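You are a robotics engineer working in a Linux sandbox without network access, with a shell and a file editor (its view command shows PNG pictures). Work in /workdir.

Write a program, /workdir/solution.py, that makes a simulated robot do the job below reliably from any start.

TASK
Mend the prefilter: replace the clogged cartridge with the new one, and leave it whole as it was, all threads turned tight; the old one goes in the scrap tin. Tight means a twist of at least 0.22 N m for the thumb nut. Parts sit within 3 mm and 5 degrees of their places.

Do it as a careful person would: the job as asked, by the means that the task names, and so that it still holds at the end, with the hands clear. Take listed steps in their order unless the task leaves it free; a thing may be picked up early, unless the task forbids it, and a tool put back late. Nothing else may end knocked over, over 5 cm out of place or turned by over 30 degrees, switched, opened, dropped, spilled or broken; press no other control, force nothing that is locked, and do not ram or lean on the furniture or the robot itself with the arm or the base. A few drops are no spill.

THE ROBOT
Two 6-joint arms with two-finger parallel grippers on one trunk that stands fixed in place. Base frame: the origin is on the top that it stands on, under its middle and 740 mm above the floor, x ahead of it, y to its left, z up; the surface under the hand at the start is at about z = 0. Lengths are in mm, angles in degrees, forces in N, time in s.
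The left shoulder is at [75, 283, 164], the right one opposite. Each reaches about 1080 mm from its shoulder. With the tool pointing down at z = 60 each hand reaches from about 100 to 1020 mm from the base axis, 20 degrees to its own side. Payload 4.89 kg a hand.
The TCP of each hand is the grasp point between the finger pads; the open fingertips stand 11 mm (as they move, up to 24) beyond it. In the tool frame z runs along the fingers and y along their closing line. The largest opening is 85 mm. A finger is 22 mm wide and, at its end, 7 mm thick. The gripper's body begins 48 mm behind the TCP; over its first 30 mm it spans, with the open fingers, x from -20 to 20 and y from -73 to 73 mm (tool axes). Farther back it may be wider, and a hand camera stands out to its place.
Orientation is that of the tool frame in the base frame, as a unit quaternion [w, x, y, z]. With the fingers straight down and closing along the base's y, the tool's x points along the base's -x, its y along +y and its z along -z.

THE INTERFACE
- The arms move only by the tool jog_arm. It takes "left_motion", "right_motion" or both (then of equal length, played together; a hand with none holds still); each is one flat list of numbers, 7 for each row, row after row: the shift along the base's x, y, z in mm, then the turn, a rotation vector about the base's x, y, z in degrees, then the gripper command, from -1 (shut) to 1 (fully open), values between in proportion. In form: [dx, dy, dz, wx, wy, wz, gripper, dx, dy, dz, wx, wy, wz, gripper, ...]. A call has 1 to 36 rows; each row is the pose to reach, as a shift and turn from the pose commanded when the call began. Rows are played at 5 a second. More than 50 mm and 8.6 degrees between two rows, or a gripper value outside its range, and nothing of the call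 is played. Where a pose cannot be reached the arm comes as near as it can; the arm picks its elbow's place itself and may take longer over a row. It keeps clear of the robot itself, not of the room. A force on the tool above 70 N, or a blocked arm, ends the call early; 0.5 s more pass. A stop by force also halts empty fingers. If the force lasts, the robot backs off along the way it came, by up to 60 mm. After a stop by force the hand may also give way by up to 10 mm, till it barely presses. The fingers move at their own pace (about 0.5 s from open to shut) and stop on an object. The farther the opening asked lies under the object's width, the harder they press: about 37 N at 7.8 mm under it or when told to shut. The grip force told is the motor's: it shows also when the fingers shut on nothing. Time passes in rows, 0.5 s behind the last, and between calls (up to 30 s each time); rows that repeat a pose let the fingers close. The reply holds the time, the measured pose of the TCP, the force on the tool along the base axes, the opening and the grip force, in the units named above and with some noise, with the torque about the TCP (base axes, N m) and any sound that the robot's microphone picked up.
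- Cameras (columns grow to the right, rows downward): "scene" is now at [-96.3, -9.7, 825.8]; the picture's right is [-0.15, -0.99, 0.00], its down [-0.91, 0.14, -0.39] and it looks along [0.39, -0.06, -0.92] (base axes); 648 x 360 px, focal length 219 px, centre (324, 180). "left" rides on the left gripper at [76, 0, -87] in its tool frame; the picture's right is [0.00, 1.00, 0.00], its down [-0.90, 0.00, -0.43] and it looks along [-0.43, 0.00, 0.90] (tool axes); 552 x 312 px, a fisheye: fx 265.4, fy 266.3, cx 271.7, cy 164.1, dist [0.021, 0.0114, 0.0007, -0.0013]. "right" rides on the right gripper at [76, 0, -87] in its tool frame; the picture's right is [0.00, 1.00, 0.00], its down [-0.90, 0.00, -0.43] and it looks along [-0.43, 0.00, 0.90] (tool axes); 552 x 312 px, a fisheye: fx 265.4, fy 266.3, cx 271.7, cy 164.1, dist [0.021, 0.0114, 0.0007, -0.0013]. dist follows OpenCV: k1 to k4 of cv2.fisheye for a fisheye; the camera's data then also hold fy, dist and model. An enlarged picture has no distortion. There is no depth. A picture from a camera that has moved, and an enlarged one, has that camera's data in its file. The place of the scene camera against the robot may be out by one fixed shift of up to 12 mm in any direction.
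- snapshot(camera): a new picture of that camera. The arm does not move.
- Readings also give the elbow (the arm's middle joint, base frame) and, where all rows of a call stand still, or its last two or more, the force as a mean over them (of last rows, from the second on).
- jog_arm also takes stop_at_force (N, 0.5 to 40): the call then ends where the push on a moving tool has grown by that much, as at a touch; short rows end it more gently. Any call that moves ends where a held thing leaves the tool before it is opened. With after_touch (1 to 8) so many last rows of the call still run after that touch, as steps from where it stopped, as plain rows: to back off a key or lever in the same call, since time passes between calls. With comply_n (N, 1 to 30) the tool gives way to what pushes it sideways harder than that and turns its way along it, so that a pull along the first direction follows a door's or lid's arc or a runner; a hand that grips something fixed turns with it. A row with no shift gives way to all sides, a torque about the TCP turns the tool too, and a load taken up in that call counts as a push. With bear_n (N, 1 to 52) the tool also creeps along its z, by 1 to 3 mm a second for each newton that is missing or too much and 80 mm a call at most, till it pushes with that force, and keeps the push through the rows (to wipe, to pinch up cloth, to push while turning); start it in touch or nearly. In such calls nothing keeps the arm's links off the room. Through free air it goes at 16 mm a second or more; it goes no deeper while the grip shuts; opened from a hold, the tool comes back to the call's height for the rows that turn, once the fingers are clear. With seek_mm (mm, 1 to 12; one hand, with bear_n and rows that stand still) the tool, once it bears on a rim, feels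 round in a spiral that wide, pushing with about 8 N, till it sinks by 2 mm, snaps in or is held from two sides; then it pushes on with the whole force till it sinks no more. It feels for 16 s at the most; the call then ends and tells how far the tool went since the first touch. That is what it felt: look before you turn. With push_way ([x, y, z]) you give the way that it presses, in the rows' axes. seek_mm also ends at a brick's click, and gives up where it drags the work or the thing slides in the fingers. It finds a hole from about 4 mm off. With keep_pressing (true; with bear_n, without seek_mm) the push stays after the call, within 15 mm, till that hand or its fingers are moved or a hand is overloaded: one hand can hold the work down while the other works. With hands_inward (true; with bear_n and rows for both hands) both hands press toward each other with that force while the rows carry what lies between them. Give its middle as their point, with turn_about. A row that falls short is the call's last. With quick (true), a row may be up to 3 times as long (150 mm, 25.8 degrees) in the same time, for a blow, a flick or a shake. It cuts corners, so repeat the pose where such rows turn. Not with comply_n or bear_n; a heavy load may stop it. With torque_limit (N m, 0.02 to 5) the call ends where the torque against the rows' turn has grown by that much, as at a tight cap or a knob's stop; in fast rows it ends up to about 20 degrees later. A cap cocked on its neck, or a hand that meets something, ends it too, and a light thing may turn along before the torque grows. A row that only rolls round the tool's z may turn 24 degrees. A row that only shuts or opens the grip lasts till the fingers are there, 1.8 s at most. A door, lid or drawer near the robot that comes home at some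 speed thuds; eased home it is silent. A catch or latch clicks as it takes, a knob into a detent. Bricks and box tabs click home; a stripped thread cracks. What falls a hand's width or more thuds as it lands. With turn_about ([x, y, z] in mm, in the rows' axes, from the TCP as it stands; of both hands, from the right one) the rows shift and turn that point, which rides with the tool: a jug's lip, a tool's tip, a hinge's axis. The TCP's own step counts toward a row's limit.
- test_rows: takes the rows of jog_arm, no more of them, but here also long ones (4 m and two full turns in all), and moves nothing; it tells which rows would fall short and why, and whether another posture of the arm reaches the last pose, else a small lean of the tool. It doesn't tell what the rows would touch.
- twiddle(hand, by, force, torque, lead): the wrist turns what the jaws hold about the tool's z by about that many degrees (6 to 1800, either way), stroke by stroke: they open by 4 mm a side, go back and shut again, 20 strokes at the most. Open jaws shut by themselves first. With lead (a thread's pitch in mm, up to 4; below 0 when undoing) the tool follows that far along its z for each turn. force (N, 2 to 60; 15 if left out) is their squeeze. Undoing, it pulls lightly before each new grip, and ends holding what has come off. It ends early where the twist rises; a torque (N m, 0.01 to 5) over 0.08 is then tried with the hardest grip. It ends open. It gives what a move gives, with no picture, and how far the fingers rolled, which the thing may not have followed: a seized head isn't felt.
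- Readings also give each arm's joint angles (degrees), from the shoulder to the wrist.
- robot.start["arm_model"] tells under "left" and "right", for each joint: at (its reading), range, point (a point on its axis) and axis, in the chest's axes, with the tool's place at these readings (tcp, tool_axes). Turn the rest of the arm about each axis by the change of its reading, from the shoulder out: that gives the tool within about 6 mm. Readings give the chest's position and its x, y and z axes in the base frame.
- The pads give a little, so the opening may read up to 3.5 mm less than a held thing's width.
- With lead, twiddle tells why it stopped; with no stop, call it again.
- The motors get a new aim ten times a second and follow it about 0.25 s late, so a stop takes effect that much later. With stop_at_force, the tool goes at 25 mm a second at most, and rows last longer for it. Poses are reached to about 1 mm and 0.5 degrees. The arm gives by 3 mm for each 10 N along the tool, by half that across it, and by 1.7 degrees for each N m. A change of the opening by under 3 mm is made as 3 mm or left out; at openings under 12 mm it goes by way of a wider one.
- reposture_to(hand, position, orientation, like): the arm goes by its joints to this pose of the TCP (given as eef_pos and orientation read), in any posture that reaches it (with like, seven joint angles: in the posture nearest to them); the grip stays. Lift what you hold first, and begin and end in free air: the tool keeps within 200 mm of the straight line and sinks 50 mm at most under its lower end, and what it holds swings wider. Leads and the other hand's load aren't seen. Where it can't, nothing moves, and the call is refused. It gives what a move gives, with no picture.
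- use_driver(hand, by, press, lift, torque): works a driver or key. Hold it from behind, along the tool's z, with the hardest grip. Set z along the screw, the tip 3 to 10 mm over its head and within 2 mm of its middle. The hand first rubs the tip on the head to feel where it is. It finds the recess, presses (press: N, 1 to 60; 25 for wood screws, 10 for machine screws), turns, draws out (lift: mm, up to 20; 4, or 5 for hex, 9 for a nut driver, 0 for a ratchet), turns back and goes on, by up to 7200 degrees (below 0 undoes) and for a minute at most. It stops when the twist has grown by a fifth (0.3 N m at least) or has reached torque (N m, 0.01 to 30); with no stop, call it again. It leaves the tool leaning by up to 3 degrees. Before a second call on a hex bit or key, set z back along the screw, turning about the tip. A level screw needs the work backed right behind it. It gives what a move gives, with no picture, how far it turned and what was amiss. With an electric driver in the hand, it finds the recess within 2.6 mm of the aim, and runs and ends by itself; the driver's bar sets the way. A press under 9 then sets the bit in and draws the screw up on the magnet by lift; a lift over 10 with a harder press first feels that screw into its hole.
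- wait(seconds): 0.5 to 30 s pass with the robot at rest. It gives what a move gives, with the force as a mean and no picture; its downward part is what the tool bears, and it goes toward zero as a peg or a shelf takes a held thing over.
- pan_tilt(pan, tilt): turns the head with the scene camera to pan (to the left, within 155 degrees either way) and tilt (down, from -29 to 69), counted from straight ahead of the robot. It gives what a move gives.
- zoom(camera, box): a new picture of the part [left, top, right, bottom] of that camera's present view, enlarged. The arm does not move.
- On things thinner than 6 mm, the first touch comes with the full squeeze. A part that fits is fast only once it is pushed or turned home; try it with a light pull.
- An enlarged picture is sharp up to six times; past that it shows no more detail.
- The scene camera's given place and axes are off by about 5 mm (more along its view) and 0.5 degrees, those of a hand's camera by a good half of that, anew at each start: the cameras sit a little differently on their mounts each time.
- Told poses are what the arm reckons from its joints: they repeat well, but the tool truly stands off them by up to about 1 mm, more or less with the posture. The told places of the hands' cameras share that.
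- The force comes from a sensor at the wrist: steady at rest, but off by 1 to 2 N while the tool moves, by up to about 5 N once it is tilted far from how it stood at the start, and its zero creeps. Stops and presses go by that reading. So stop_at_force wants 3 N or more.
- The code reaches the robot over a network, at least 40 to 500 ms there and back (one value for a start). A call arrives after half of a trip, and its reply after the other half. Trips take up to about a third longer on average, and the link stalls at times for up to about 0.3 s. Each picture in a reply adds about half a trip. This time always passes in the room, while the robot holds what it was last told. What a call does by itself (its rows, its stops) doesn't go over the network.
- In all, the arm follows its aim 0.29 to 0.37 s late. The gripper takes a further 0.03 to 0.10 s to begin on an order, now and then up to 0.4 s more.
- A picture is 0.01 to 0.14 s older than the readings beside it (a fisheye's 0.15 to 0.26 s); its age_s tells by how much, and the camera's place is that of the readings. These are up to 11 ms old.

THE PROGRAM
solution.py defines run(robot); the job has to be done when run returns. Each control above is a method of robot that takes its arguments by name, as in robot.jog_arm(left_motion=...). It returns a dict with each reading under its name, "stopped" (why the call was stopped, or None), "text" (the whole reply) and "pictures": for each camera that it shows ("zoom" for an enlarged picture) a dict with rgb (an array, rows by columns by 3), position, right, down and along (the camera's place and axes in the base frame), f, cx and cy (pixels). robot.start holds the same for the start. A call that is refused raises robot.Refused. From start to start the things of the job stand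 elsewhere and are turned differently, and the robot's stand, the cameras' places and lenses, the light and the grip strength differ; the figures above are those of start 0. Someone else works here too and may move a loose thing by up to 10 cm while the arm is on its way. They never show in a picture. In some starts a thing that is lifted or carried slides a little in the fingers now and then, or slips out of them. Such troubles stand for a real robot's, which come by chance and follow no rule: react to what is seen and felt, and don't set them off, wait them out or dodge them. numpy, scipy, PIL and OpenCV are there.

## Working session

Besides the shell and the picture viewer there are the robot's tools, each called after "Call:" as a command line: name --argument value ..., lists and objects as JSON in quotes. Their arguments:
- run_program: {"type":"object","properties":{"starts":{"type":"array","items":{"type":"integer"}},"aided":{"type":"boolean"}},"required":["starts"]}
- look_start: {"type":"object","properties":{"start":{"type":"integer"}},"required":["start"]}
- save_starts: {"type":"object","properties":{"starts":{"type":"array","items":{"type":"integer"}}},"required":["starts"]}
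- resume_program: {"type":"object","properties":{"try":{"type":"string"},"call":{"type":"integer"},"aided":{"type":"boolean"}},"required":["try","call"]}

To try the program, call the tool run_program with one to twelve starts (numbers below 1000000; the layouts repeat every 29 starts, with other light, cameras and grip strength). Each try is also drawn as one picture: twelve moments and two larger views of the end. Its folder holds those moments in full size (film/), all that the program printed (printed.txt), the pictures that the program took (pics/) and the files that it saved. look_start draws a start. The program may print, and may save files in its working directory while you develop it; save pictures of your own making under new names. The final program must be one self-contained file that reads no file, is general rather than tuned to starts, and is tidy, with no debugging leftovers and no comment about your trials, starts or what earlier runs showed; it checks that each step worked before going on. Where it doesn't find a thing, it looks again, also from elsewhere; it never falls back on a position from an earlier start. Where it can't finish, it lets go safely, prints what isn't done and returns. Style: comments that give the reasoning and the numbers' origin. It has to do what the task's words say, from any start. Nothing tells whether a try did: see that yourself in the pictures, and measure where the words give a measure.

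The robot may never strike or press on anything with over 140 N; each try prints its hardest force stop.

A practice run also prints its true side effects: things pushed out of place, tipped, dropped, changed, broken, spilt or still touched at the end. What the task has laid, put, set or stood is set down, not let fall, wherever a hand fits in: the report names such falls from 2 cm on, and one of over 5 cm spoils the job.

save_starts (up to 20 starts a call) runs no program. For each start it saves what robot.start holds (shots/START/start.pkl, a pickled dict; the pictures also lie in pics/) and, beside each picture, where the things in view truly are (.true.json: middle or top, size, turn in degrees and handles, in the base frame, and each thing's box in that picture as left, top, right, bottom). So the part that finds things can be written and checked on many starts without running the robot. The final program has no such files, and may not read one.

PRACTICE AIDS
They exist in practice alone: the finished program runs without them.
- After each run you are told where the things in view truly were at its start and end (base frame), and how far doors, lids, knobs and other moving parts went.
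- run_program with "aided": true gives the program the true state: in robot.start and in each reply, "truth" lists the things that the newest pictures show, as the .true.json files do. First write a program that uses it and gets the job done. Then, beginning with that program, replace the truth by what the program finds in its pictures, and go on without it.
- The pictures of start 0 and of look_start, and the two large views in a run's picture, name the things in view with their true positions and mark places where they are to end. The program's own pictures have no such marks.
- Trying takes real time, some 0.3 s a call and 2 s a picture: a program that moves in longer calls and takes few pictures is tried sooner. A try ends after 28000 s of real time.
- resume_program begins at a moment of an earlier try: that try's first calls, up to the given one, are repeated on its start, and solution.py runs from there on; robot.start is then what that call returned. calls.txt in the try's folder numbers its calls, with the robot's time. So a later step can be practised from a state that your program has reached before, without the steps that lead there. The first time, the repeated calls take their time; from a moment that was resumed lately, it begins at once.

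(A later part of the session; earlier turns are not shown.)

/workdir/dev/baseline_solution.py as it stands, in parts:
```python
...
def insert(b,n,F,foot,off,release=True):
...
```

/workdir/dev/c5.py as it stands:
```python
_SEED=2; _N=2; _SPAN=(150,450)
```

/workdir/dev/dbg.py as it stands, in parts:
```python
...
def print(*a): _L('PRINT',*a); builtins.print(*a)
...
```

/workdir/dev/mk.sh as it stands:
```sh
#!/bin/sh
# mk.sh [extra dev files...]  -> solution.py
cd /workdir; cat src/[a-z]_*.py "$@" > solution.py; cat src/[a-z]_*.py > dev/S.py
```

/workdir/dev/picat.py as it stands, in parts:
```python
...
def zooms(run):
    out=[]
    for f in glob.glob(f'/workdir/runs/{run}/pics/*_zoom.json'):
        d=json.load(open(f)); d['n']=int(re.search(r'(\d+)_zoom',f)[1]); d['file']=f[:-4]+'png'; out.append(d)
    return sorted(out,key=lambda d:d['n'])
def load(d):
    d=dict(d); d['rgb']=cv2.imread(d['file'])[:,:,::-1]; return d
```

```bash
cd /workdir && sed -n '430,830p' src/d_job.py; cat dev/dbg.py dev/x5.py dev/ev.sh dev/lg.sh
```

```text
                self.park()
        raise Mishap(f'the {part.name} keeps getting away')

    def grip_askew(self, part):
        """Take hold of a part that has fallen over, or that only a leaning hand can reach."""
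        foot, axes = self.places[part], self.fallen.get(part, PLUMB)
        senses = [(foot, axes)]
        if part in CARTRIDGES and tilt_of(axes) > 45:
            senses.append((foot + part.height * axes[:, 2], axes @ DOWN))
        options = sorted(((cost, pose, sense) for sense in senses
                          for cost, pose in self.skew_grasps(part, *sense)), key=cost_of)
        pose = self.reach([option[1] for option in options], back=60)
        if pose is None:
            raise Mishap(f'the {part.name} is out of reach')
        foot, axes = next(sense for _, own, sense in options if own is pose)
        arm, axis, (radius, _, _, lobe) = self.arm, axes[:, 2], part.solids[0]
        width = 2 * (radius + lobe) if between(axis, -axes_of(pose)[:, 2]) > SLANT else part.width
        arm.open_for(width)
        arm.lower(backed(pose, 60))
        try:
            # Fingers that are stopped a little short may still get a hold.
            if arm.feel(pose, 10) and np.linalg.norm(arm.tcp - pose.position) > 16:
                raise Mishap(f'the fingers met something beside the {part.name}')
            arm.clamp(part, width)
            self.picked_at = arm.pose
            # The jaws have centred it between them.
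            arm.grasp = (foot - arm.tcp) @ arm.tool * (1, 0, 1), axis @ arm.tool
        finally:
            if arm.held is None:
                arm.open_for(width)
            arm.go(backed(pose, 60), 60)        # only the way it came is known to be free

    def hand_over(self):
        """Pass a part that is held crosswise to the other hand, which takes it squarely by its top."""
        giver, taker, part = self.arm, self.other, self.arm.held
        # Each hand leans toward the other by half of the part's skew, and aslant
        # across the bench: straight across, the wrists' joints would line up.
        ahead = turn((60 if giver is self.right else 240) * UP)[:, 0]
        ahead, down = np.sin(np.radians(giver.skew / 2)) * ahead, np.cos(np.radians(giver.skew / 2)) * -UP
        offers = [pointing(MEETING, yaw, ahead + down) for yaw in range(-210, 211, 15)]
        offers.sort(key=lambda pose: between(axes_of(pose) @ giver.grasp[1], ahead - down) + abs(pose.yaw) / 8)
        giver.way_home()
        if self.reach(offers[:8]) is None:
            raise Mishap(f'the {part.name} cannot be held out to the other hand')
        giver.check_swivel()
        if giver.skew < CROSSWISE - 10:
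            raise Mishap(f'the {part.name} has swivelled in the fingers')
        try:
            self.take_from(giver, taker)
            giver.open_for(giver.width)
            self.arm = taker
        finally:
            idle = self.other
            idle.open_for(giver.width if idle is giver else part.width)
            if np.linalg.norm(idle.tcp - MEETING) < 200:
                idle.go(backed(idle.pose, 70), 60)
            idle.rest()

    def take_from(self, giver, taker):
        part, foot, axes = giver.held, giver.foot, giver.part_axes
        reach = part.height + part.lift
        middles, radii = (values[:-6] for values in hand_balls(giver.pose, giver.width + PLAY))

        def cost(pose):
            own, sizes = (values[:-6] for values in hand_balls(pose, part.width + PLAY))
            gap = (np.linalg.norm(own[:, None] - middles, axis=2) - sizes[:, None] - radii).min()
            return abs(pose.yaw) / 30 - min(gap, 15)

        poses = [pointing(foot + reach * axes[:, 2], yaw, -axes[:, 2]) for yaw in range(-195, 196, 15)]
        pose, way = next(((pose, way) for pose in sorted(poses, key=cost)[:10]
                          if (way := taker.route(pose, back=110))), (None, None))
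        if way is None:
            raise Mishap(f'the other hand cannot get at the {part.name}')
        taker.open_for(part.width)
        taker.travel(way)
        taker.go(backed(pose, HOVER - part.lift), 60)
        # Against the black hand it may not show; it is then where the giver reckons.
        seen = taker.inspect(part, foot, axes, rise=4, tilt=6)
        if seen:
            pose = pointing(seen.foot + reach * seen.axes[:, 2], pose.yaw, -seen.axes[:, 2])
            taker.settle(backed(pose, HOVER - part.lift))
        if taker.feel(pose, 8):
            raise Mishap(f'the other hand met something beside the {part.name}')
        taker.clamp(part, part.width)

    # Putting down.

    def let_go(self):
        """Open the fingers, back off and see that the part stands."""
        arm, part = self.arm, self.arm.held
        self.note(part, arm.foot)
        arm.open_for(arm.width)
        arm.go(backed(arm.pose, HOVER - part.lift), 60)
        if not self.confirm(part, [self.places[part]], slack=6):
            self.search(part)

    def set_down(self, spot, yaw):
        """From over the spot, stand the held part on it."""
        arm = self.arm
        arm.check_grasp()
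        arm.lower(arm.holding_at(spot + 15 * UP, yaw))
        if not arm.feel(arm.holding_at(spot - 10 * UP, yaw), 4, speed=15):
            raise Mishap(f'the {arm.held.name} felt nothing under it')
        self.let_go()

    def carry_over(self, places):
        """Bring the held part over the first place, a spot and a yaw, that is in reach."""
        poses = [self.arm.holding_at(spot, yaw) for spot, yaw in places]
        pose = self.reach(poses)
        if pose is None:
            raise Mishap(f'there is no place in reach for the {self.arm.held.name}')
        return next(place for place, own in zip(places, poses) if own is pose)

    def room(self, part, spots):
        """How far each spot is from everything else."""
        things = np.vstack([self.obstacles(part), (*self.rod[:2], 80, 0), (*self.tin[0][:2], 60, 0)])
        return (np.linalg.norm(spots[..., None, :2] - things[:, :2], axis=-1) - things[:, 2]).min(-1)

    def parking_places(self):
        """Spots of bare bench for the held part, each with a yaw, the best first."""
        arm, things = self.arm, self.obstacles(self.arm.held)
        spots, bare = self.cells[::14, ::14].reshape(-1, 3), self.bare[::14, ::14].ravel()
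        room = self.room(arm.held, spots)
        # 85 from the next thing lets the open hand, 73 to each side, in at any yaw;
        # with a margin of 100 the part stays in easy reach if somebody moves it.
        score = (np.minimum(room, 85) + np.minimum(bare, 70) + np.minimum(margin(spots), 100) / 2
                 - np.linalg.norm(spots - self.rod, axis=1) / 10)
        # Before the filter there is no leaflet: what doesn't look bare there is light and shade.
        free = (room > 45) & ((bare > 40) | (spots[:, 0] < self.rod[0] + 30)) & (margin(spots) > 20)
        best = [k for k in np.argsort(-score)
                if free[k] and self.suits(arm, spots[k]) and arm.leeway(Pose(spots[k] + TRAVEL * UP, 0)) > 5]
        ranked = []
        for k in best[:30]:
            cost, yaw = min((self.awkwardness(arm.holding_at(spots[k], yaw), arm.width, things), yaw)
                            for yaw in range(-135, 136, 15))
            ranked.append((cost - score[k], spots[k], yaw))
        return [place[1:] for place in sorted(ranked, key=cost_of)]

    def park(self):
        """Stand the held part on free bench."""
        self.arm.rise()
        for _ in range(4):
            spot, yaw = self.carry_over(self.parking_places())
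            self.glance()
            if self.room(self.arm.held, spot) > 45:
                return self.set_down(spot, yaw)
        raise Mishap(f'no spot stays free for the {self.arm.held.name}')

    def tin_places(self):
        """Spots on the tin's floor, from its middle outward, with 10 mm to spare at the walls."""
        middle, yaw = self.tin
        offsets = [(x, y, TIN_FLOOR) for x in (0, -18, 18, -35, 35) for y in (0, -20, 20)]
        return [(middle + turn(yaw * UP) @ offset, hand)
                for offset in sorted(offsets, key=np.linalg.norm) for hand in (0, -70, 70, -135, 135)]

    def choose_arm_for_tin(self):
        self.seek_tin()
        for spot, yaw in self.tin_places():
            for arm in (self.left, self.right):
                if arm.route(Pose(spot + (OLD.height + OLD.lift) * UP, yaw)):
                    return self.use(arm)
        raise Mishap('the scrap tin is out of reach')

    def scrap(self):
        """Stand the held cartridge in the tin."""
        self.arm.rise()
        for _ in range(4):
            expected = self.tin[0]
            place = self.carry_over(self.tin_places())
            # The cartridge hides a side of the tin, so less of the rim has to do.
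            middle, yaw, score = find_tin(self.arm.snapshot(), expected, 110)
            if score < 0.55:
                break
            self.tin = middle, yaw
            if apart(middle, expected) < 5:
                return self.set_down(*place)
        raise Mishap('the tin is not where it was')

    def check_square(self):
        arm = self.arm
        if not arm.check_grasp() or arm.skew > 20:
            raise Mishap(f'the {arm.held.name} does not sit in the fingers as it should')

    def bring_over_rod(self):
        """Hold the part upright over the rod's tip, as it sits in the fingers now."""
        arm = self.arm
        arm.rise()
        arm.travel_to(arm.holding_at(at_height(arm.rod, CARRY), 0))
        self.check_square()
        arm.settle(arm.holding_at(at_height(arm.rod, ROD_TOP + 8), 0))

    def fit_on_rod(self):
        """Slide the held part down the rod to its seat."""
        arm, part = self.arm, self.arm.held
        self.bring_over_rod()
        goal = arm.holding_at(at_height(arm.rod, part.seat - 6), 0)
        for force in (8, 8, 15, 25):
            touched = arm.feel(goal, force)
            if not touched or arm.foot[2] > part.seat + 2.5:
                self.check_square()
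            if touched and arm.foot[2] < part.seat + 2.5:
                return self.let_go()
            if touched:
                # It stands on a chamfer or a rim: feel round for the way in.
                arm.play([0, 0, 0, 0, 0, 0, arm.grip] * 3, bear_n=force, seek_mm=4)
            goal = arm.shifted((part.seat - 6 - arm.foot[2]) * UP)
        raise Mishap(f'the {part.name} does not go down to its seat')

    # The nut.

    def regrip_nut(self, wrist):
        """Let go of the nut on the rod, wind the wrist back and grip it squarely again."""
        arm = self.arm
        arm.open_for(NUT.width)
        arm.wind_to(wrist)
        arm.settle(Pose(at_height(arm.rod, self.places[NUT][2] + NUT.height + NUT.lift), arm.pose.yaw))
        arm.clamp(NUT, NUT.width)

    def turn_nut(self, angle, **options):
        """Turn the held nut along its thread.  Tells whether a limit ended that."""
        before = self.arm.pose.yaw
        stopped = self.arm.spin(angle, lead=PITCH, **options)
        self.places[NUT] = self.places[NUT] + (self.arm.pose.yaw - before) / 360 * PITCH * UP
        return stopped

    def thread_holds(self):
        # The arm gives 3 mm for 10 N, so a nut on its thread stops this pull within 8 mm.
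        return self.arm.feel(self.arm.shifted(8 * UP), 7, speed=15)

    def unscrew(self):
        """Turn the nut, held on the rod, till it comes off."""
        # The rod stands 12 mm out of the housing: no more turns than that can be needed.
        for _ in range(int((ROD_TOP - NUT.seat) / PITCH * 360 / STROKE)):
            self.regrip_nut(-STROKE / 2)
            self.turn_nut(STROKE, step=20)
            if not self.thread_holds():
                self.arm.go(self.arm.shifted(15 * UP), 60)
                return self.arm.wind_to(0)
        raise Mishap('the nut does not come off')

    def start_thread(self):
        """Set the held nut on the rod's tip and turn it till the thread has caught."""
        arm = self.arm
        self.bring_over_rod()
        for _ in range(4):
            arm.wind_to(STROKE / 2)
            self.check_square()
            # The nut's own tilt shows only to 2 degrees; less than 4 is left to the thread.
            if arm.skew > 4 or np.hypot(*arm.grasp[0][:2]) > 2.5:
                raise Mishap('the nut has slid in the fingers')
            top = arm.grasp[0] + NUT.height * arm.grasp[1]
            arm.grasp = top + NUT.height * UP, -UP
            arm.settle(arm.holding_at(at_height(arm.rod, ROD_TOP + 5), arm.pose.yaw))
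            if not arm.feel(arm.shifted(-18 * UP), 5, speed=10):
                raise Mishap('the nut missed the rod')
            # A nut that runs true takes next to no twist; a cocked one binds.
            binds = arm.spin(-STROKE, step=12, bear_n=5, torque_limit=0.15)
            self.note(NUT, arm.foot + 1.5 * UP)         # the push of 5 N bends the arm by that
            if binds:
                arm.wind_to(STROKE / 2 + 20)
            if self.thread_holds():
                return
            arm.go(arm.shifted(8 * UP), 60)
        raise Mishap('the nut does not catch the thread')

    def screw_on(self):
        """Run the held nut down on the housing and tighten it."""
        if not self.on_rod(NUT) or not self.thread_holds():
            self.start_thread()
        self.let_go()
        if not self.on_rod(NUT):
            raise Mishap('the nut has fallen off the rod')
        self.grip(NUT)
        for _ in range(int((ROD_TOP - NUT.seat) / PITCH * 360 / STROKE)):
            self.regrip_nut(STROKE / 2)
            # Running takes 0.02 N m, so 0.14 is the seat.
            if self.turn_nut(-STROKE, step=12, torque_limit=0.14) and self.tighten():
                return self.let_go()
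        raise Mishap('the nut does not come tight')

    def tighten(self):
        """Pull the seated nut tight with a fresh grip.  Tells whether it took the twist."""
        self.regrip_nut(60)
        # The twist's reading chatters by nearly as much as the twist itself, so the
        # limit is about twice the 0.22 N m asked for.  A few degrees more make sure
        # of it and are well short of harming the thread.
        tight = self.turn_nut(-45, step=3, torque_limit=0.5)
        if tight:
            self.turn_nut(-10, step=2.5)
        return tight

    # The steps.  Each may be begun again after a mishap; whatever has fallen into
    # its place is then picked up and set down properly all the same.

    def take_off(self, part):
        if self.on_rod(part):
            self.fetch(part)
            if part is NUT and self.on_rod(part):
                self.unscrew()
            self.park()
        if self.on_rod(part):
            raise Mishap(f'the {part.name} is still on the rod')

    def discard(self):
        self.choose_arm_for_tin()
        self.fetch(OLD)
        self.scrap()
        self.scrapped = self.in_tin(self.middle(OLD))
        if not self.scrapped:
            raise Mishap('the clogged cartridge is not in the tin')

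    def take_out(self):
        # Should it get lost on the way, the filter is mended first.
        if self.on_rod(OLD):
            self.discard()

    def put_on(self, part):
        self.fetch(part)
        self.fit_on_rod()
        if not self.fitted(part):
            raise Mishap(f'the {part.name} does not sit in its place')

    def fasten(self):
        self.fetch(NUT)
        self.screw_on()
        if not self.fitted(NUT):
            raise Mishap('the nut is tight before it is down on the housing')

    def clear_up(self):
        self.arm.rise()
        self.glance()
        if not (self.scrapped and self.in_tin(self.middle(OLD))):
            self.discard()

    # Mishaps.

    def free_hand(self):
        """Leave the working hand empty and up, without letting anything fall.

        Returns the part that it has had to give up unseen, if any.
        """
        arm, part = self.arm, self.arm.held
        if arm.slipped:
            # Till it is found again, it is not taken to stand.
            self.places[part], self.fallen[part] = at_height(arm.foot, 0), PLUMB
        elif part and arm.skew > SLANT + 5:
            # Back to where it lay; if it has swivelled, it touches down sooner.
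            above = backed(self.picked_at, 60)
            arm.travel_to(above)
            if not arm.feel(above, 4):
                arm.feel(self.picked_at, 4)
            arm.open_for(arm.width)
            arm.go(backed(arm.pose, 60), 60)
        elif part and not (part is NUT and apart(arm.tcp, self.rod) < 12 and self.thread_holds()):
            arm.check_grasp()
            return self.park()
        if arm.grip == -1:
            arm.open_for(max(arm.opening, arm.width))
        arm.rise()
        if abs(arm.joint(-1)) > 135:
            arm.wind_to(0)
        return part

    def persist(self, step):
        """Do a step, again after each mishap.  Tells whether it got done."""
        self.shunned = []
        for attempt in range(TRIES):
            try:
                lost = self.free_hand() if attempt else None
                if lost:
                    self.search(lost)
                step()
                return True
            except Mishap as mishap:
                print(f'Mishap: {mishap}.')
                self.shunned += [self.aim] if self.aim else []
        return False

    def stand_back(self):
        self.free_hand()
        self.arm.rest()


def run(robot):
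    job = Job(robot)
    steps = [('find the things', job.get_ready),
             ('unscrew the thumb nut', lambda: job.take_off(NUT)),
             ('take off the housing', lambda: job.take_off(HOUSING)),
             ('take off the sealing disc', lambda: job.take_off(DISC)),
             ('take out the clogged cartridge', job.take_out),
             ('fit the new cartridge', lambda: job.put_on(NEW)),
             ('fit the sealing disc', lambda: job.put_on(DISC)),
             ('fit the housing', lambda: job.put_on(HOUSING)),
             ('screw the thumb nut tight', job.fasten),
             ('leave the clogged cartridge in the scrap tin', job.clear_up)]
    while steps and job.persist(steps[0][1]):
        steps.pop(0)
    if not job.persist(job.stand_back):
        steps.append(('take the hands clear', None))
    print('Not done: ' + '; '.join(name for name, _ in steps) + '.' if steps else 'The prefilter is mended.')

# ---- dev only
import builtins, traceback, time
np.set_printoptions(precision=1, suppress=True, linewidth=200)
_log=open('log.txt','w'); _J=[None]; _n=[0]
def _L(*a):
    t=_J[0].left.readings['t'] if _J[0] else 0
    builtins.print(f'[{t:.0f} #{_n[0]}]',*a,file=_log,flush=True)
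def print(*a): _L('PRINT',*a); builtins.print(*a)
_TN={'thumb nut':'thumb nut','housing':'filter housing','sealing disc':'sealing disc','clogged cartridge':'clogged cartridge','new cartridge':'new cartridge','prefilter':'filter housing'}
_K={}
def _tr(part):
    t=_K.get(_TN[part.name]); return t and (t['centre'],t['foot_top_z'][0],t['yaw'],t['tilt'])
def _p(x):
    if isinstance(x,Pose): return f'P({x.position} yaw {x.yaw:.0f} lean {between(axes_of(x)[:,2],-UP):.0f})'
    return x.name if isinstance(x,Part) else x.side if isinstance(x,Arm) else x
_call=Arm.call
def _c(self,control,**a):
    r=_call(self,control,**a); _n[0]+=1
    for t in r.get('truth') or []: _K[t['name']]=t
    ex=[l for l in r['text'].split('\n') if control=='jog_arm' and (not l.startswith(('t:','left','right','chest','head pan','stop','hardest')) or 'out of reach' in l or 'short' in l or 'would' in l)]
    if ex: _L('TEXT',ex)
    if r.get('stopped') and control=='jog_arm': _L('   stop',r['stopped'][:150] if 'as much as' not in r['stopped'] else '',{k:v for k,v in a.items() if 'motion' not in k},self.tcp,'yaw %.1f'%self.pose.yaw,r[self.side+'_force'],_tr(self.held) if self.held else '')
    return r
Arm.call=_c
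_insp=Arm.inspect
def _i(self,part,foot,axes=PLUMB,rise=2,tilt=0):
    s=_insp(self,part,foot,axes,rise,tilt)
    _L('   inspect',part.name,'exp',foot,'->',*((s.foot,'dtilt %.1f q %.2f'%(between(s.axes[:,2],axes[:,2]),s.quality),'spin %.1f'%(np.degrees(np.arctan2(s.axes[1,0],s.axes[0,0]))%60) if part is NUT else '') if s else ['NONE']),_tr(part) or '')
    return s
Arm.inspect=_i
_ml=measure_lying; _ML=[]
def measure_lying(*a):
    s=_ml(*a); _ML.append(s); return s
_bf=best_fit; _BF=[None]
def best_fit(*a):
    _BF[0]=_bf(*a); return _BF[0]
_ft=find_tin
def find_tin(view,c,r):
    o=_ft(view,c,r); _L('   tin',o[0],o[1],round(o[2],2)); return o
def _wrap(cls,name):
    f=getattr(cls,name)
    def g(self,*a,**k):
        if cls is Job: _J[0]=self
        if name!='reach': _L(name,(self.arm if cls is Job else self).side,*[_p(x) for x in a if not isinstance(x,list)])
        r=f(self,*a,**k)
        if name=='reach': _L('   reach',self.arm.side,_p(r),next((i for i,x in enumerate(a[0]) if x is r),None),'of',len(a[0]))
        if name=='calibrate': _L('   rod',self.arm.rod,'mount',self.arm.mount)
        if name=='check_grasp': _L('   grasp top',self.grasp[0]+self.held.height*self.grasp[1],np.degrees(self.grasp[1][:2]))
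        if name=='check_swivel': _L('   swivel mid',middle_of(self.held,self.foot,self.part_axes),'tilt %.0f skew %.0f q %.2f'%(tilt_of(self.part_axes),self.skew,_BF[0].quality),_tr(self.held))
        if name=='look_on_rod': _L('   on rod',r,self.places[a[0]],_BF[0] and (_BF[0].quality,tilt_of(_BF[0].axes)),_tr(a[0]))
        if name=='clamp': _L('   opening',self.opening,self.readings[self.side+'_force'])
        if name=='tighten': _L('   tight',r,'yaw %.1f'%self.arm.pose.yaw,_tr(NUT))
        if name=='identify':
            _L('   identified',r,*['| %s t%.0f q%.2f'%(middle_of(a[0],s.foot,s.axes),tilt_of(s.axes),s.quality) for s in sorted(_ML,key=lambda s:-s.quality)[:3]],_tr(a[0])); _ML.clear()
        return r
    setattr(cls,name,g)
for _m in 'get_ready calibrate take_off discard put_on fasten clear_up free_hand search look_on_rod identify reach grip_askew hand_over take_from set_down unscrew start_thread screw_on tighten fit_on_rod scrap grip'.split(): _wrap(Job,_m)
for _m in 'check_grasp check_swivel clamp'.split(): _wrap(Arm,_m)
import pickle
class _Rb:
    def __init__(s,r): s.r=r; s.n=0; s.start=r.start; s.Refused=r.Refused
    def __getattr__(s,k):
        f=getattr(s.r,k)
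        def g(**a): s.n+=1; return f(**a)
        return g
_run0=run
def run(robot): _run0(_Rb(robot))
def _save(job):
    arm=lambda a:{k:v for k,v in vars(a).items() if k not in('robot','readings','first_view')}
    def enc(x):
        if isinstance(x,Part): return ('PART',x.name)
        if isinstance(x,Pose): return ('POSE',tuple(x))
        if isinstance(x,dict): return {enc(k):enc(v) for k,v in x.items()}
        if isinstance(x,list): return [enc(v) for v in x]
        return x
    st=enc({'job':{k:v for k,v in vars(job).items() if k not in('robot','left','right','arm','cells')},'left':arm(job.left),'right':arm(job.right),'arm':job.arm.side})
    pickle.dump(st,open(f'state_{job.robot.n}.pkl','wb')); _L('SAVED',job.robot.n)
_fh=Job.free_hand
def _fh2(self): _save(self); return _fh(self)
Job.free_hand=_fh2

# ---- dev: let go in the middle of a carry, like a natural slip
_D={}; _run5=run; _play=Arm.play
def run(robot):
    rng=np.random.default_rng(int(abs(robot.start['left_eef_pos'][0])*10+abs(robot.start['right_eef_pos'][1])*10)+_SEED)
    keys=[('take_off',NUT),('take_off',HOUSING),('take_off',DISC),('discard',OLD),('put_on',NEW),('put_on',DISC),('put_on',HOUSING),('fasten',NUT)]
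    _D['todo']={keys[k]:rng.uniform(*_SPAN) for k in rng.permutation(8)[:_N]}; _D['step']=None
    _L('PLAN',[(k[0],k[1].name,round(v)) for k,v in _D['todo'].items()])
    _run5(robot)
def _w5(name):
    f=getattr(Job,name)
    def g(self,*a): _D['step']=name; return f(self,*a)
    setattr(Job,name,g)
for _m in 'take_off discard put_on fasten'.split(): _w5(_m)
def _p5(self,numbers,**o):
    key=(_D['step'],self.held)
    if key in _D['todo'] and 'bear_n' not in o:
        R=np.array(numbers,float).reshape(-1,7); s=np.cumsum(np.linalg.norm(np.diff(np.vstack([[0,0,0],R[:,:3]]),axis=0),axis=1))
        if s[-1]>_D['todo'][key]:
            k=int(np.argmax(s>_D['todo'].pop(key))); R=np.vstack([R[:k+2],[R[min(k+1,len(R)-1)]]*6])[-36:]
            if len(R)<36:
                R[k:k+3,6]=min(1,(self.width+8)/42.5-1); o={}
                self.call('jog_arm',**{self.side+'_motion':[float(x) for x in R.ravel()]}); _L('DROP',self.held.name,self.foot,self.opening)
                if self.slipped: raise Mishap(f'the {self.held.name} slipped out of the fingers')
                self.set_jaws(0); raise Mishap('regripped')
        else: _D['todo'][key]-=s[-1]
    return _play(self,numbers,**o)
Arm.play=_p5
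#!/bin/sh
# ev.sh runprefix : mishaps and the stop lines before them
cd /workdir; for d in runs/$1_*; do echo "== $d $(tail -1 $d/log.txt | cut -c1-70)"; grep -hE "left the tool|Mishap|TEXT|stopped in row.*(blocked|limit at)" $d/log.txt | sed 's/stop stopped in row//; s/; the commanded pose is now the measured one//; s/PRINT Mishap://; s/the held thing left the tool/LEFT/' | grep -v "slipped out" | cut -c1-${2:-170} | head -${3:-8}; done
#!/bin/sh
# lg.sh RUN from-regex [lines] [width]
grep -vE "^\[[0-9]+ #[0-9]+\]    (inspect|grasp top|opening|stop  |tin |reach [a-z]* P\(.* 310\. \] yaw |identified False)|clamp left thumb|clamp right thumb|check_grasp|identify|free_hand|TEXT|on purpose" /workdir/runs/$1/log.txt | sed -n "/$2/,\$p" | sed 's/  */ /g' | cut -c1-${4:-170} | head -${3:-40}
```

```bash
cd /workdir && echo '_SEED=3; _N=2; _SPAN=(150,450)' > dev/c5.py && dev/mk.sh dev/dbg.py dev/c5.py dev/x5.py && python -c "import ast;ast.parse(open('solution.py').read())" && echo ok
```

```text
ok
```

Call:
run_program --starts '[261,236,237,238,239,240,241,242,243,244,255,259]' --aided true

```text
start 261: the program ran to its end; ended at 757 s after 441 calls; force stops 0; side effects: none; picture: runs/038_start261/film.png
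truly, at the start (base frame, mm): new cartridge middle [171.0, 98.0, 48.0], turned 122.0 degrees; sealing disc middle [340.0, 120.0, 130.0], turned -90.0 degrees; filter housing middle [340.0, 120.0, 94.0], turned -90.0 degrees; thumb nut middle [340.0, 120.0, 173.0], turned -90.0 degrees; clogged cartridge middle [340.0, 120.0, 74.0], turned -90.0 degrees; scrap top [317.0, -116.0, 4.0], turned 4.0 degrees; leaflet middle [555.0, 251.0, 133.0], turned -98.0 degrees
truly, at the end (base frame, mm): new cartridge middle [340.0, 120.0, 74.0], turned 122.0 degrees; sealing disc middle [340.0, 120.0, 130.0], turned -99.0 degrees; filter housing middle [339.0, 120.0, 94.0], turned -95.0 degrees; thumb nut middle [340.0, 120.0, 173.0], turned 2.0 degrees; clogged cartridge middle [314.0, -118.0, 52.0], turned -94.0 degrees; leaflet middle [555.0, 251.0, 133.0], turned -98.0 degrees
Mishap: the thumb nut slipped out of the fingers.
Mishap: the sealing disc slipped out of the fingers.
The prefilter is mended.

start 236: the program ran to its end; ended at 883 s after 443 calls; force stops 0; side effects: none; picture: runs/038_start236/film.png
truly, at the start (base frame, mm): new cartridge middle [220.0, 87.0, 48.0], turned 36.0 degrees; sealing disc middle [340.0, 70.0, 130.0], turned -90.0 degrees; filter housing middle [340.0, 70.0, 94.0], turned -90.0 degrees; thumb nut middle [340.0, 70.0, 173.0], turned -90.0 degrees; clogged cartridge middle [340.0, 70.0, 74.0], turned -90.0 degrees; scrap top [394.0, -172.0, 4.0], turned -154.0 degrees; scrap tin middle [394.0, -172.0, 18.0], turned -154.0 degrees; leaflet middle [633.0, 110.0, 133.0], turned -95.0 degrees
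truly, at the end (base frame, mm): new cartridge middle [340.0, 71.0, 74.0], turned 37.0 degrees; sealing disc middle [340.0, 69.0, 130.0], turned -89.0 degrees; filter housing middle [340.0, 70.0, 94.0], turned -90.0 degrees; thumb nut middle [340.0, 70.0, 173.0], turned -29.0 degrees; clogged cartridge middle [393.0, -170.0, 52.0], turned -90.0 degrees; scrap top [394.0, -172.0, 4.0], turned -154.0 degrees
Mishap: the housing slipped out of the fingers.
Mishap: the new cartridge slipped out of the fingers.
The prefilter is mended.

start 237: the program ran to its end; ended at 921 s after 506 calls; force stops 0; side effects: none; picture: runs/038_start237/film.png
truly, at the start (base frame, mm): new cartridge middle [240.0, 55.0, 48.0], turned -1.0 degrees; sealing disc middle [340.0, 120.0, 130.0], turned -90.0 degrees; filter housing middle [340.0, 120.0, 94.0], turned -90.0 degrees; thumb nut middle [340.0, 120.0, 173.0], turned -90.0 degrees; clogged cartridge middle [340.0, 120.0, 74.0], turned -90.0 degrees; scrap top [365.0, -161.0, 4.0], turned -124.0 degrees; leaflet middle [528.0, 264.0, 133.0], turned -89.0 degrees; scrap tin middle [365.0, -161.0, 18.0], turned -124.0 degrees
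truly, at the end (base frame, mm): new cartridge middle [340.0, 120.0, 74.0], turned 0.0 degrees; sealing disc middle [340.0, 120.0, 130.0], turned -86.0 degrees; filter housing middle [339.0, 120.0, 94.0], turned -87.0 degrees; thumb nut middle [340.0, 120.0, 173.0], turned 37.0 degrees; clogged cartridge middle [364.0, -164.0, 52.0], turned -90.0 degrees; scrap top [365.0, -161.0, 4.0], turned -124.0 degrees; leaflet middle [528.0, 264.0, 133.0], turned -89.0 degrees
Mishap: the thumb nut slipped out of the fingers.
Mishap: the thumb nut slipped out of the fingers.
The prefilter is mended.

start 238: the program ran to its end; ended at 788 s after 459 calls; force stops 0; side effects: none; picture: runs/038_start238/film.png
truly, at the start (base frame, mm): new cartridge middle [411.0, -17.0, 48.0], turned 58.0 degrees; sealing disc middle [290.0, 70.0, 130.0], turned -90.0 degrees; filter housing middle [290.0, 70.0, 94.0], turned -90.0 degrees; thumb nut middle [290.0, 70.0, 173.0], turned -90.0 degrees; clogged cartridge middle [290.0, 70.0, 74.0], turned -90.0 degrees; scrap top [185.0, -200.0, 4.0], turned -122.0 degrees; leaflet middle [607.0, 55.0, 133.0], turned -83.0 degrees
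truly, at the end (base frame, mm): new cartridge middle [289.0, 70.0, 74.0], turned 48.0 degrees; sealing disc middle [289.0, 70.0, 130.0], turned -90.0 degrees; filter housing middle [290.0, 71.0, 94.0], turned 143.0 degrees; thumb nut middle [290.0, 70.0, 173.0], turned 41.0 degrees; clogged cartridge middle [182.0, -201.0, 52.0], turned -160.0 degrees; scrap top [185.0, -200.0, 4.0], turned -122.0 degrees
Mishap: the housing slipped out of the fingers.
Mishap: the new cartridge slipped out of the fingers.
The prefilter is mended.

start 239: the program ran to its end; ended at 958 s after 573 calls; force stops 0; side effects: none; picture: runs/038_start239/film.png
truly, at the start (base frame, mm): new cartridge middle [300.0, -15.0, 48.0], turned -84.0 degrees; sealing disc middle [290.0, 120.0, 130.0], turned -90.0 degrees; filter housing middle [290.0, 120.0, 94.0], turned -90.0 degrees; thumb nut middle [290.0, 120.0, 173.0], turned -90.0 degrees; clogged cartridge middle [290.0, 120.0, 74.0], turned -90.0 degrees; scrap top [280.0, -237.0, 4.0], turned -63.0 degrees; leaflet middle [562.0, 257.0, 133.0], turned -85.0 degrees; scrap tin middle [280.0, -237.0, 18.0], turned -63.0 degrees
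truly, at the end (base frame, mm): 
Mishap: the clogged cartridge slipped out of the fingers.
Mishap: the housing slipped out of the fingers.
The prefilter is mended.

start 240: the program ran to its end; ended at 802 s after 485 calls; force stops 0; side effects: none; picture: runs/038_start240/film.png
truly, at the start (base frame, mm): new cartridge middle [232.0, -83.0, 48.0], turned -145.0 degrees; sealing disc middle [290.0, 70.0, 130.0], turned -90.0 degrees; filter housing middle [290.0, 70.0, 94.0], turned -90.0 degrees; thumb nut middle [290.0, 70.0, 173.0], turned -90.0 degrees; clogged cartridge middle [290.0, 70.0, 74.0], turned -90.0 degrees; scrap top [306.0, -255.0, 4.0], turned -95.0 degrees; scrap tin middle [306.0, -255.0, 18.0], turned -95.0 degrees; leaflet middle [574.0, 171.0, 133.0], turned -84.0 degrees
truly, at the end (base frame, mm): new cartridge middle [290.0, 70.0, 74.0], turned 36.0 degrees; sealing disc middle [290.0, 70.0, 130.0], turned -90.0 degrees; filter housing middle [289.0, 70.0, 94.0], turned -90.0 degrees; thumb nut middle [290.0, 70.0, 173.0], turned 58.0 degrees; clogged cartridge middle [306.0, -257.0, 52.0], turned -90.0 degrees; scrap top [306.0, -256.0, 4.0], turned -95.0 degrees
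Mishap: the sealing disc slipped out of the fingers.
Mishap: the new cartridge slipped out of the fingers.
The prefilter is mended.

start 241: the program ran to its end; ended at 931 s after 540 calls; force stops 0; side effects: none; picture: runs/038_start241/film.png
truly, at the start (base frame, mm): new cartridge middle [168.0, -100.0, 48.0], turned 63.0 degrees; sealing disc middle [340.0, 20.0, 130.0], turned -90.0 degrees; filter housing middle [340.0, 20.0, 94.0], turned -90.0 degrees; thumb nut middle [340.0, 20.0, 173.0], turned -90.0 degrees; clogged cartridge middle [340.0, 20.0, 74.0], turned -90.0 degrees; scrap top [330.0, -291.0, 4.0], turned -115.0 degrees; leaflet middle [595.0, -87.0, 133.0], turned -104.0 degrees; scrap tin middle [330.0, -291.0, 18.0], turned -115.0 degrees
truly, at the end (base frame, mm): new cartridge middle [340.0, 20.0, 74.0], turned 63.0 degrees; sealing disc middle [340.0, 20.0, 130.0], turned -90.0 degrees; filter housing middle [340.0, 19.0, 94.0], turned -84.0 degrees; thumb nut middle [340.0, 20.0, 173.0], turned -30.0 degrees; clogged cartridge middle [325.0, -291.0, 52.0], turned 125.0 degrees; scrap top [330.0, -291.0, 4.0], turned -115.0 degrees
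Mishap: the sealing disc slipped out of the fingers.
Mishap: the clogged cartridge slipped out of the fingers.
Mishap: the clogged cartridge slipped out of the fingers.
Mishap: the clogged cartridge slipped out of the fingers.
The prefilter is mended.

start 242: the program ran to its end; ended at 862 s after 499 calls; force stops 0; side effects: none; picture: runs/038_start242/film.png
truly, at the start (base frame, mm): new cartridge middle [146.0, 19.0, 48.0], turned 20.0 degrees; sealing disc middle [340.0, 120.0, 130.0], turned -90.0 degrees; filter housing middle [340.0, 120.0, 94.0], turned -90.0 degrees; thumb nut middle [340.0, 120.0, 173.0], turned -90.0 degrees; clogged cartridge middle [340.0, 120.0, 74.0], turned -90.0 degrees; scrap top [307.0, -213.0, 4.0], turned -112.0 degrees; leaflet middle [544.0, 21.0, 133.0], turned -96.0 degrees; scrap tin middle [307.0, -213.0, 18.0], turned -112.0 degrees
truly, at the end (base frame, mm): new cartridge middle [341.0, 120.0, 74.0], turned -173.0 degrees; sealing disc middle [340.0, 120.0, 130.0], turned -94.0 degrees; filter housing middle [340.0, 120.0, 94.0], turned -85.0 degrees; thumb nut middle [340.0, 120.0, 173.0], turned -31.0 degrees; clogged cartridge middle [305.0, -216.0, 52.0], turned -95.0 degrees; scrap top [307.0, -213.0, 4.0], turned -112.0 degrees
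Mishap: the housing slipped out of the fingers.
Mishap: the new cartridge slipped out of the fingers.
The prefilter is mended.

start 243: the program ran to its end; ended at 792 s after 475 calls; force stops 0; side effects: none; picture: runs/038_start243/film.png
truly, at the start (base frame, mm): new cartridge middle [174.0, -100.0, 48.0], turned 50.0 degrees; sealing disc middle [240.0, 70.0, 130.0], turned -90.0 degrees; filter housing middle [240.0, 70.0, 94.0], turned -90.0 degrees; thumb nut middle [240.0, 70.0, 173.0], turned -90.0 degrees; clogged cartridge middle [240.0, 70.0, 74.0], turned -90.0 degrees; scrap top [298.0, -221.0, 4.0], turned -88.0 degrees; leaflet middle [533.0, 148.0, 133.0], turned -89.0 degrees; scrap tin middle [298.0, -221.0, 18.0], turned -88.0 degrees
truly, at the end (base frame, mm): new cartridge middle [240.0, 70.0, 74.0], turned 44.0 degrees; sealing disc middle [240.0, 70.0, 130.0], turned -90.0 degrees; filter housing middle [239.0, 70.0, 94.0], turned -90.0 degrees; thumb nut middle [240.0, 70.0, 173.0], turned -55.0 degrees; clogged cartridge middle [295.0, -220.0, 52.0], turned -90.0 degrees; scrap top [298.0, -221.0, 4.0], turned -88.0 degrees
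Mishap: the thumb nut slipped out of the fingers.
Mishap: the new cartridge slipped out of the fingers.
The prefilter is mended.

start 244: the program ran to its end; ended at 593 s after 390 calls; force stops 0; side effects: none; picture: runs/038_start244/film.png
truly, at the start (base frame, mm): new cartridge middle [369.0, -86.0, 48.0], turned 123.0 degrees; sealing disc middle [340.0, 20.0, 130.0], turned -90.0 degrees; filter housing middle [340.0, 20.0, 94.0], turned -90.0 degrees; thumb nut middle [340.0, 20.0, 173.0], turned -90.0 degrees; clogged cartridge middle [340.0, 20.0, 74.0], turned -90.0 degrees; scrap top [201.0, -130.0, 4.0], turned 50.0 degrees; leaflet middle [567.0, 77.0, 133.0], turned -78.0 degrees
truly, at the end (base frame, mm): new cartridge middle [610.0, -367.0, 24.0], turned -63.0 degrees; sealing disc middle [348.0, -191.0, 9.0], turned -90.0 degrees; filter housing middle [347.0, 206.0, 68.0], turned -90.0 degrees; thumb nut middle [179.0, 83.0, 11.0], turned -114.0 degrees; clogged cartridge middle [197.0, -129.0, 52.0], turned -90.0 degrees; scrap top [201.0, -130.0, 4.0], turned 50.0 degrees
Mishap: the new cartridge slipped out of the fingers.
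Mishap: the new cartridge has swivelled in the fingers.
Mishap: the right arm fell short of [ 406. -276.   62.].
Mishap: the other hand cannot get at the new cartridge.
Mishap: the new cartridge slipped out of the fingers.
Mishap: the new cartridge slipped out of the fingers.
Not done: fit the new cartridge; fit the sealing disc; fit the housing; screw the thumb nut tight; leave the clogged cartridge in the scrap tin.

start 255: the program ran to its end; ended at 623 s after 306 calls; force stops 0; side effects: none; picture: runs/038_start255/film.png
truly, at the start (base frame, mm): new cartridge middle [232.0, -25.0, 48.0], turned 103.0 degrees; sealing disc middle [340.0, 120.0, 130.0], turned -90.0 degrees; filter housing middle [340.0, 120.0, 94.0], turned -90.0 degrees; thumb nut middle [340.0, 120.0, 173.0], turned -90.0 degrees; clogged cartridge middle [340.0, 120.0, 74.0], turned -90.0 degrees; scrap top [302.0, -212.0, 4.0], turned -76.0 degrees; leaflet middle [569.0, 20.0, 133.0], turned -81.0 degrees; scrap tin middle [302.0, -212.0, 18.0], turned -76.0 degrees
truly, at the end (base frame, mm): new cartridge middle [232.0, -25.0, 48.0], turned 103.0 degrees; sealing disc middle [340.0, 121.0, 130.0], turned -54.0 degrees; filter housing middle [336.0, 123.0, 121.0], turned -92.0 degrees; thumb nut middle [389.0, -44.0, 11.0], turned -123.0 degrees; clogged cartridge middle [341.0, 120.0, 74.0], turned -88.0 degrees; scrap top [302.0, -212.0, 4.0], turned -76.0 degrees
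Mishap: the housing slipped out of the fingers.
Mishap: the housing is nowhere to be seen.
Mishap: something is in the way at [341. 119. 210.].
Mishap: something is in the way at [341. 120. 210.].
Mishap: something is in the way at [341. 120. 200.].
Mishap: something is in the way at [341. 120. 209.].
Mishap: something is in the way at [340. 120. 209.].
Mishap: something is in the way at [340. 120. 210.].
Not done: take off the sealing disc; take out the clogged cartridge; fit the new cartridge; fit the sealing disc; fit the housing; screw the thumb nut tight; leave the clogged cartridge in the scrap tin.

start 259: the program ran to its end; ended at 994 s after 511 calls; force stops 0; side effects: none; picture: runs/038_start259/film.png
truly, at the start (base frame, mm): new cartridge middle [260.0, -96.0, 48.0], turned -1.0 degrees; sealing disc middle [290.0, 20.0, 130.0], turned -90.0 degrees; filter housing middle [290.0, 20.0, 94.0], turned -90.0 degrees; thumb nut middle [290.0, 20.0, 173.0], turned -90.0 degrees; clogged cartridge middle [290.0, 20.0, 74.0], turned -90.0 degrees; scrap top [330.0, -240.0, 4.0], turned 169.0 degrees; leaflet middle [541.0, 163.0, 133.0], turned -74.0 degrees; scrap tin middle [330.0, -240.0, 18.0], turned 169.0 degrees
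truly, at the end (base frame, mm): new cartridge middle [290.0, 20.0, 74.0], turned -2.0 degrees; sealing disc middle [290.0, 20.0, 130.0], turned -91.0 degrees; filter housing middle [290.0, 21.0, 94.0], turned -150.0 degrees; thumb nut middle [290.0, 20.0, 173.0], turned 61.0 degrees; clogged cartridge middle [328.0, -241.0, 52.0], turned -90.0 degrees; scrap top [330.0, -240.0, 4.0], turned 169.0 degrees
Mishap: regripped.
Mishap: the left arm fell short of [140. 102. 224.].
Mishap: the housing slipped out of the fingers.
The prefilter is mended.
```

```bash
cd /workdir && dev/lg.sh 038_start255 DROP 45 220
```

```text
[320 #157] DROP housing [270.7 104.4 194.7] 0.0
[320 #157] PRINT Mishap: the housing slipped out of the fingers.
[320 #157] SAVED 167
[322 #158] search left housing
[401 #178] reach left P([331. 71. 310.] yaw 0 lean 0) 0 of 15
[407 #180] reach left P([331. 71. 310.] yaw -90 lean 0) 0 of 12
[424 #186] reach left P([340. 179. 310.] yaw 0 lean 0) 0 of 15
[430 #188] reach left P([340. 179. 310.] yaw -90 lean 0) 0 of 12
[543 #222] PRINT Mishap: the housing is nowhere to be seen.
[543 #222] SAVED 264
[543 #222] take_off right housing
[543 #222] take_off right sealing disc
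[548 #223] reach right P([340.6 119.5 151. ] yaw 0 lean 0) 0 of 19
[554 #226] PRINT Mishap: something is in the way at [341. 119. 210.].
[554 #226] SAVED 269
[556 #227] take_off right sealing disc
[558 #228] reach right P([340.6 119.5 151. ] yaw 30 lean 0) 3 of 19
[564 #231] PRINT Mishap: something is in the way at [341. 120. 210.].
[564 #231] SAVED 275
[566 #232] take_off right sealing disc
[569 #233] reach right P([340.6 119.5 151. ] yaw -30 lean 0) 4 of 19
[575 #236] PRINT Mishap: something is in the way at [341. 120. 200.].
[575 #236] SAVED 281
[577 #237] take_off right sealing disc
[581 #238] reach right P([340.6 119.5 151. ] yaw 60 lean 0) 6 of 19
[587 #241] PRINT Mishap: something is in the way at [341. 120. 209.].
[587 #241] SAVED 287
[589 #242] take_off right sealing disc
[596 #243] reach right P([340.6 119.5 151. ] yaw -120 lean 0) 10 of 19
[602 #246] PRINT Mishap: something is in the way at [340. 120. 209.].
[602 #246] SAVED 296
[607 #248] take_off right sealing disc
[611 #249] reach right P([340.6 119.5 151. ] yaw -60 lean 0) 11 of 19
[617 #252] PRINT Mishap: something is in the way at [340. 120. 210.].
[617 #252] SAVED 303
[623 #254] PRINT Not done: take off the sealing disc; take out the clogged cartridge; fit the new cartridge; fit the sealing disc; fit the housing; screw the thumb nut tight; leave the clogged cartridge in the scrap tin.
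```

```bash
cd /workdir && dev/lg.sh 038_start244 "DROP new" 90 200; dev/lg.sh 038_start259 "DROP" 22 200
```

```text
[387 #227] DROP new cartridge [357.3 -44.3 194.3] 0.0
[387 #227] PRINT Mishap: the new cartridge slipped out of the fingers.
[387 #227] SAVED 245
[389 #229] search left new cartridge
[408 #236] identified True | [ 392.7 -205.2 24. ] t90 q0.89 | [ 392.7 -205.2 24. ] t90 q0.88 ([392.0, -205.0, 24.0], -9.0, -169.0, 90)
[408 #236] put_on left new cartridge
[408 #236] search left new cartridge
[415 #240] identified True | [ 392.9 -205. 24. ] t90 q0.89 | [ 392.9 -205. 24. ] t90 q0.88 ([392.0, -205.0, 24.0], -9.0, -169.0, 90)
[415 #240] grip_askew left new cartridge
[423 #242] reach right P([ 398.7 -234.4 25.3] yaw 101 lean 0) 0 of 88
[436 #246] clamp right new cartridge 47.4
[443 #249] check_swivel right
[443 #250] swivel mid [ 392.5 -205.2 219.6] tilt 89 skew 89 q 0.69 ([393.0, -205.0, 219.0], 186.0, -169.0, 90)
[443 #250] hand_over right
[447 #251] reach right P([520. 50. 430.] yaw 60 lean 44) 0 of 8
[447 #251] check_swivel right
[447 #252] swivel mid [520.4 51.6 457. ] tilt 10 skew 35 q 0.75 ([531.0, 71.0, 450.0], 393.0, -162.0, 135)
[447 #252] PRINT Mishap: the new cartridge has swivelled in the fingers.
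[447 #252] SAVED 279
[453 #254] reach right P([ 426.5 -275. 21. ] yaw 0 lean 35) 3 of 30
[453 #255] set_down right [ 432. -275. 0.] 0
[468 #262] PRINT Mishap: the right arm fell short of [ 406. -276. 62.].
[468 #262] SAVED 298
[471 #263] put_on right new cartridge
[473 #264] reach right P([ 432.5 -275.4 111.5] yaw 0 lean 0) 0 of 19
[474 #270] search right new cartridge
[486 #274] reach right P([ 447. -275. 310.] yaw 0 lean 0) 0 of 15
[490 #276] reach right P([ 447. -275. 310.] yaw -90 lean 0) 0 of 12
[490 #277] identified True | [ 445.7 -271.5 24. ] t90 q0.75 | [ 445.7 -271.4 24. ] t90 q0.75 | [ 416.2 -272.6 55.2] t1 q0.29 ([446.0, -272.0, 24.0], -10.0, 91.0, 90)
[490 #277] grip_askew right new cartridge
[495 #278] reach right P([ 445.7 -271.5 25.3] yaw 1 lean 0) 0 of 132
[508 #282] clamp right new cartridge 47.4
[515 #285] check_swivel right
[515 #286] swivel mid [ 445.5 -271.9 219.1] tilt 90 skew 89 q 0.75 ([446.0, -272.0, 219.0], 185.0, 91.0, 90)
[515 #286] hand_over right
[520 #287] reach right P([520. 50. 430.] yaw 30 lean 45) 3 of 8
[520 #287] check_swivel right
[520 #288] swivel mid [519.3 50.6 428.4] tilt 52 skew 89 q 0.73 ([520.0, 52.0, 428.0], 376.0, 177.0, 128)
[520 #288] take_from right right left
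[524 #289] PRINT Mishap: the other hand cannot get at the new cartridge.
[524 #289] SAVED 352
[533 #291] stop stopped in row 25 (right hand): the held thing left the tool; the commanded pose is now the measured one {'stop_at_force': 4} [ 445.5 -271.1 125.5] yaw 0.6 [0.2, 1.1, 0.6] ([465.0, -27
[533 #291] PRINT Mishap: the new cartridge slipped out of the fingers.
[533 #291] SAVED 355
[537 #293] search right new cartridge
[551 #300] identified True | [ 462.2 -271.2 24. ] t90 q0.66 | [ 462.3 -271.2 24. ] t90 q0.64 | [ 344.8 -193.6 47.5] t0 q0.48 ([465.0, -271.0, 24.0], -9.0, 90.0, 90)
[551 #300] put_on right new cartridge
[551 #300] search right new cartridge
[560 #304] identified True | [ 464.3 -270.8 24. ] t90 q0.77 | [ 464.3 -270.8 24. ] t90 q0.76 | [ 490.5 -198.9 24. ] t90 q0.53 ([465.0, -271.0, 24.0], -9.0, 90.0, 90)
[560 #304] grip_askew right new cartridge
[566 #305] reach right P([ 464.3 -270.8 25.3] yaw -1 lean 0) 0 of 132
[578 #309] clamp right new cartridge 47.4
[586 #312] check_swivel right
[586 #313] swivel mid [ 463.6 -270.8 218.3] tilt 89 skew 89 q 0.75 ([464.0, -271.0, 218.0], 184.0, 90.0, 90)
[586 #313] hand_over right
[588 #314] stop stopped in row 6 (right hand): the held thing left the tool; the commanded pose is now the measured one {} [ 482.1 -168.4 287. ] yaw 28.4 [0.3, 1.0, 0.0] ([536.0, -217.0, 25.0], -10.0,
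[588 #314] PRINT Mishap: the new cartridge slipped out of the fingers.
[588 #314] SAVED 386
[593 #317] PRINT Not done: fit the new cartridge; fit the sealing disc; fit the housing; screw the thumb nut tight; leave the clogged cartridge in the scrap tin.
[377 #190] DROP sealing disc [139.4 102.3 -2.5] 22.0
[378 #191] PRINT Mishap: regripped.
[378 #191] SAVED 203
[383 #193] PRINT Mishap: the left arm fell short of [140. 102. 224.].
[383 #193] SAVED 205
[388 #196] reach left P([ 138.3 -107. 29.2] yaw 0 lean 0) 1 of 30
[388 #197] set_down left [ 138. -107. 0.] 0
[406 #204] take_off left sealing disc
[406 #204] discard left
[421 #209] reach left P([290.5 19.6 128. ] yaw 0 lean 0) 0 of 19
[428 #213] grip left clogged cartridge
[437 #218] clamp left clogged cartridge 47.9
[439 #219] scrap left
[447 #221] reach left P([ 328.5 -242. 105.9] yaw 0 lean 0) 0 of 75
[447 #222] set_down left [ 328.5 -242. 4. ] 0
[465 #230] put_on left new cartridge
[470 #232] reach left P([259.5 -98. 102. ] yaw 0 lean 0) 0 of 19
[480 #238] grip left new cartridge
[491 #245] clamp left new cartridge 47.9
[494 #246] fit_on_rod left
[517 #256] put_on left sealing disc
[522 #258] reach left P([ 138.2 -106.6 30. ] yaw 0 lean 0) 0 of 19
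```

```bash
cd /workdir && cat dev/picat.py | head -40; ls runs/038_start244/pics | tail -60 | tr '\n' ' '; sed -n '270,284p' runs/038_start244/calls.txt | cut -c1-150
```

```text
import json,glob,re,numpy as np,cv2
def zooms(run):
    out=[]
    for f in glob.glob(f'/workdir/runs/{run}/pics/*_zoom.json'):
        d=json.load(open(f)); d['n']=int(re.search(r'(\d+)_zoom',f)[1]); d['file']=f[:-4]+'png'; out.append(d)
    return sorted(out,key=lambda d:d['n'])
def load(d):
    d=dict(d); d['rgb']=cv2.imread(d['file'])[:,:,::-1]; return d
273_zoom.json 273_zoom.png 289_scene.json 289_scene.png 290_zoom.json 290_zoom.png 293_zoom.json 293_zoom.png 296_zoom.json 296_zoom.png 299_zoom.json 299_zoom.png 303_zoom.json 303_zoom.png 316_zoom.json 316_zoom.png 320_zoom.json 320_zoom.png 321_zoom.json 321_zoom.png 332_right.json 332_right.png 333_zoom.json 333_zoom.png 345_right.json 345_right.png 346_zoom.json 346_zoom.png 347_zoom.json 347_zoom.png 348_zoom.json 348_zoom.png 349_zoom.json 349_zoom.png 352_scene.json 352_scene.png 353_zoom.json 353_zoom.png 356_zoom.json 356_zoom.png 359_zoom.json 359_zoom.png 370_zoom.json 370_zoom.png 374_zoom.json 374_zoom.png 404_scene.json 404_scene.png 405_zoom.json 405_zoom.png 408_zoom.json 408_zoom.png 411_zoom.json 411_zoom.png 414_zoom.json 414_zoom.png 417_zoom.json 417_zoom.png 428_zoom.json 428_zoom.png 270 432.4 s jog_arm
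271 435.7 s jog_arm
272 438.0 s jog_arm
273 439.9 s jog_arm
274 442.6 s jog_arm
275 442.6 s zoom
276 443.2 s test_rows
277 443.3 s test_rows
278 447.4 s jog_arm
279 447.4 s zoom
280 448.1 s zoom
281 448.4 s test_rows
282 448.5 s test_rows
283 448.6 s test_rows
284 448.6 s test_rows
```

```bash
cd /workdir && python -c "
import sys; sys.path.insert(0,'dev')
from picat import *
z=zooms('038_start244')
for d in z:
    if 255<d['n']<275: print(d['n'],np.round(d['position']),load(d)['rgb'].shape)
ims=[cv2.resize(cv2.imread(d['file']),(450,450)) for d in z if 255<d['n']<275][-4:]
cv2.imwrite('/tmp/a.png',np.hstack(ims))
"
```

```text
257 [ 121. -130.  385.] (552, 552, 3)
264 [ 120. -131.  231.] (552, 552, 3)
270 [293. -89. 398.] (552, 552, 3)
273 [292. -88. 227.] (552, 552, 3)
```

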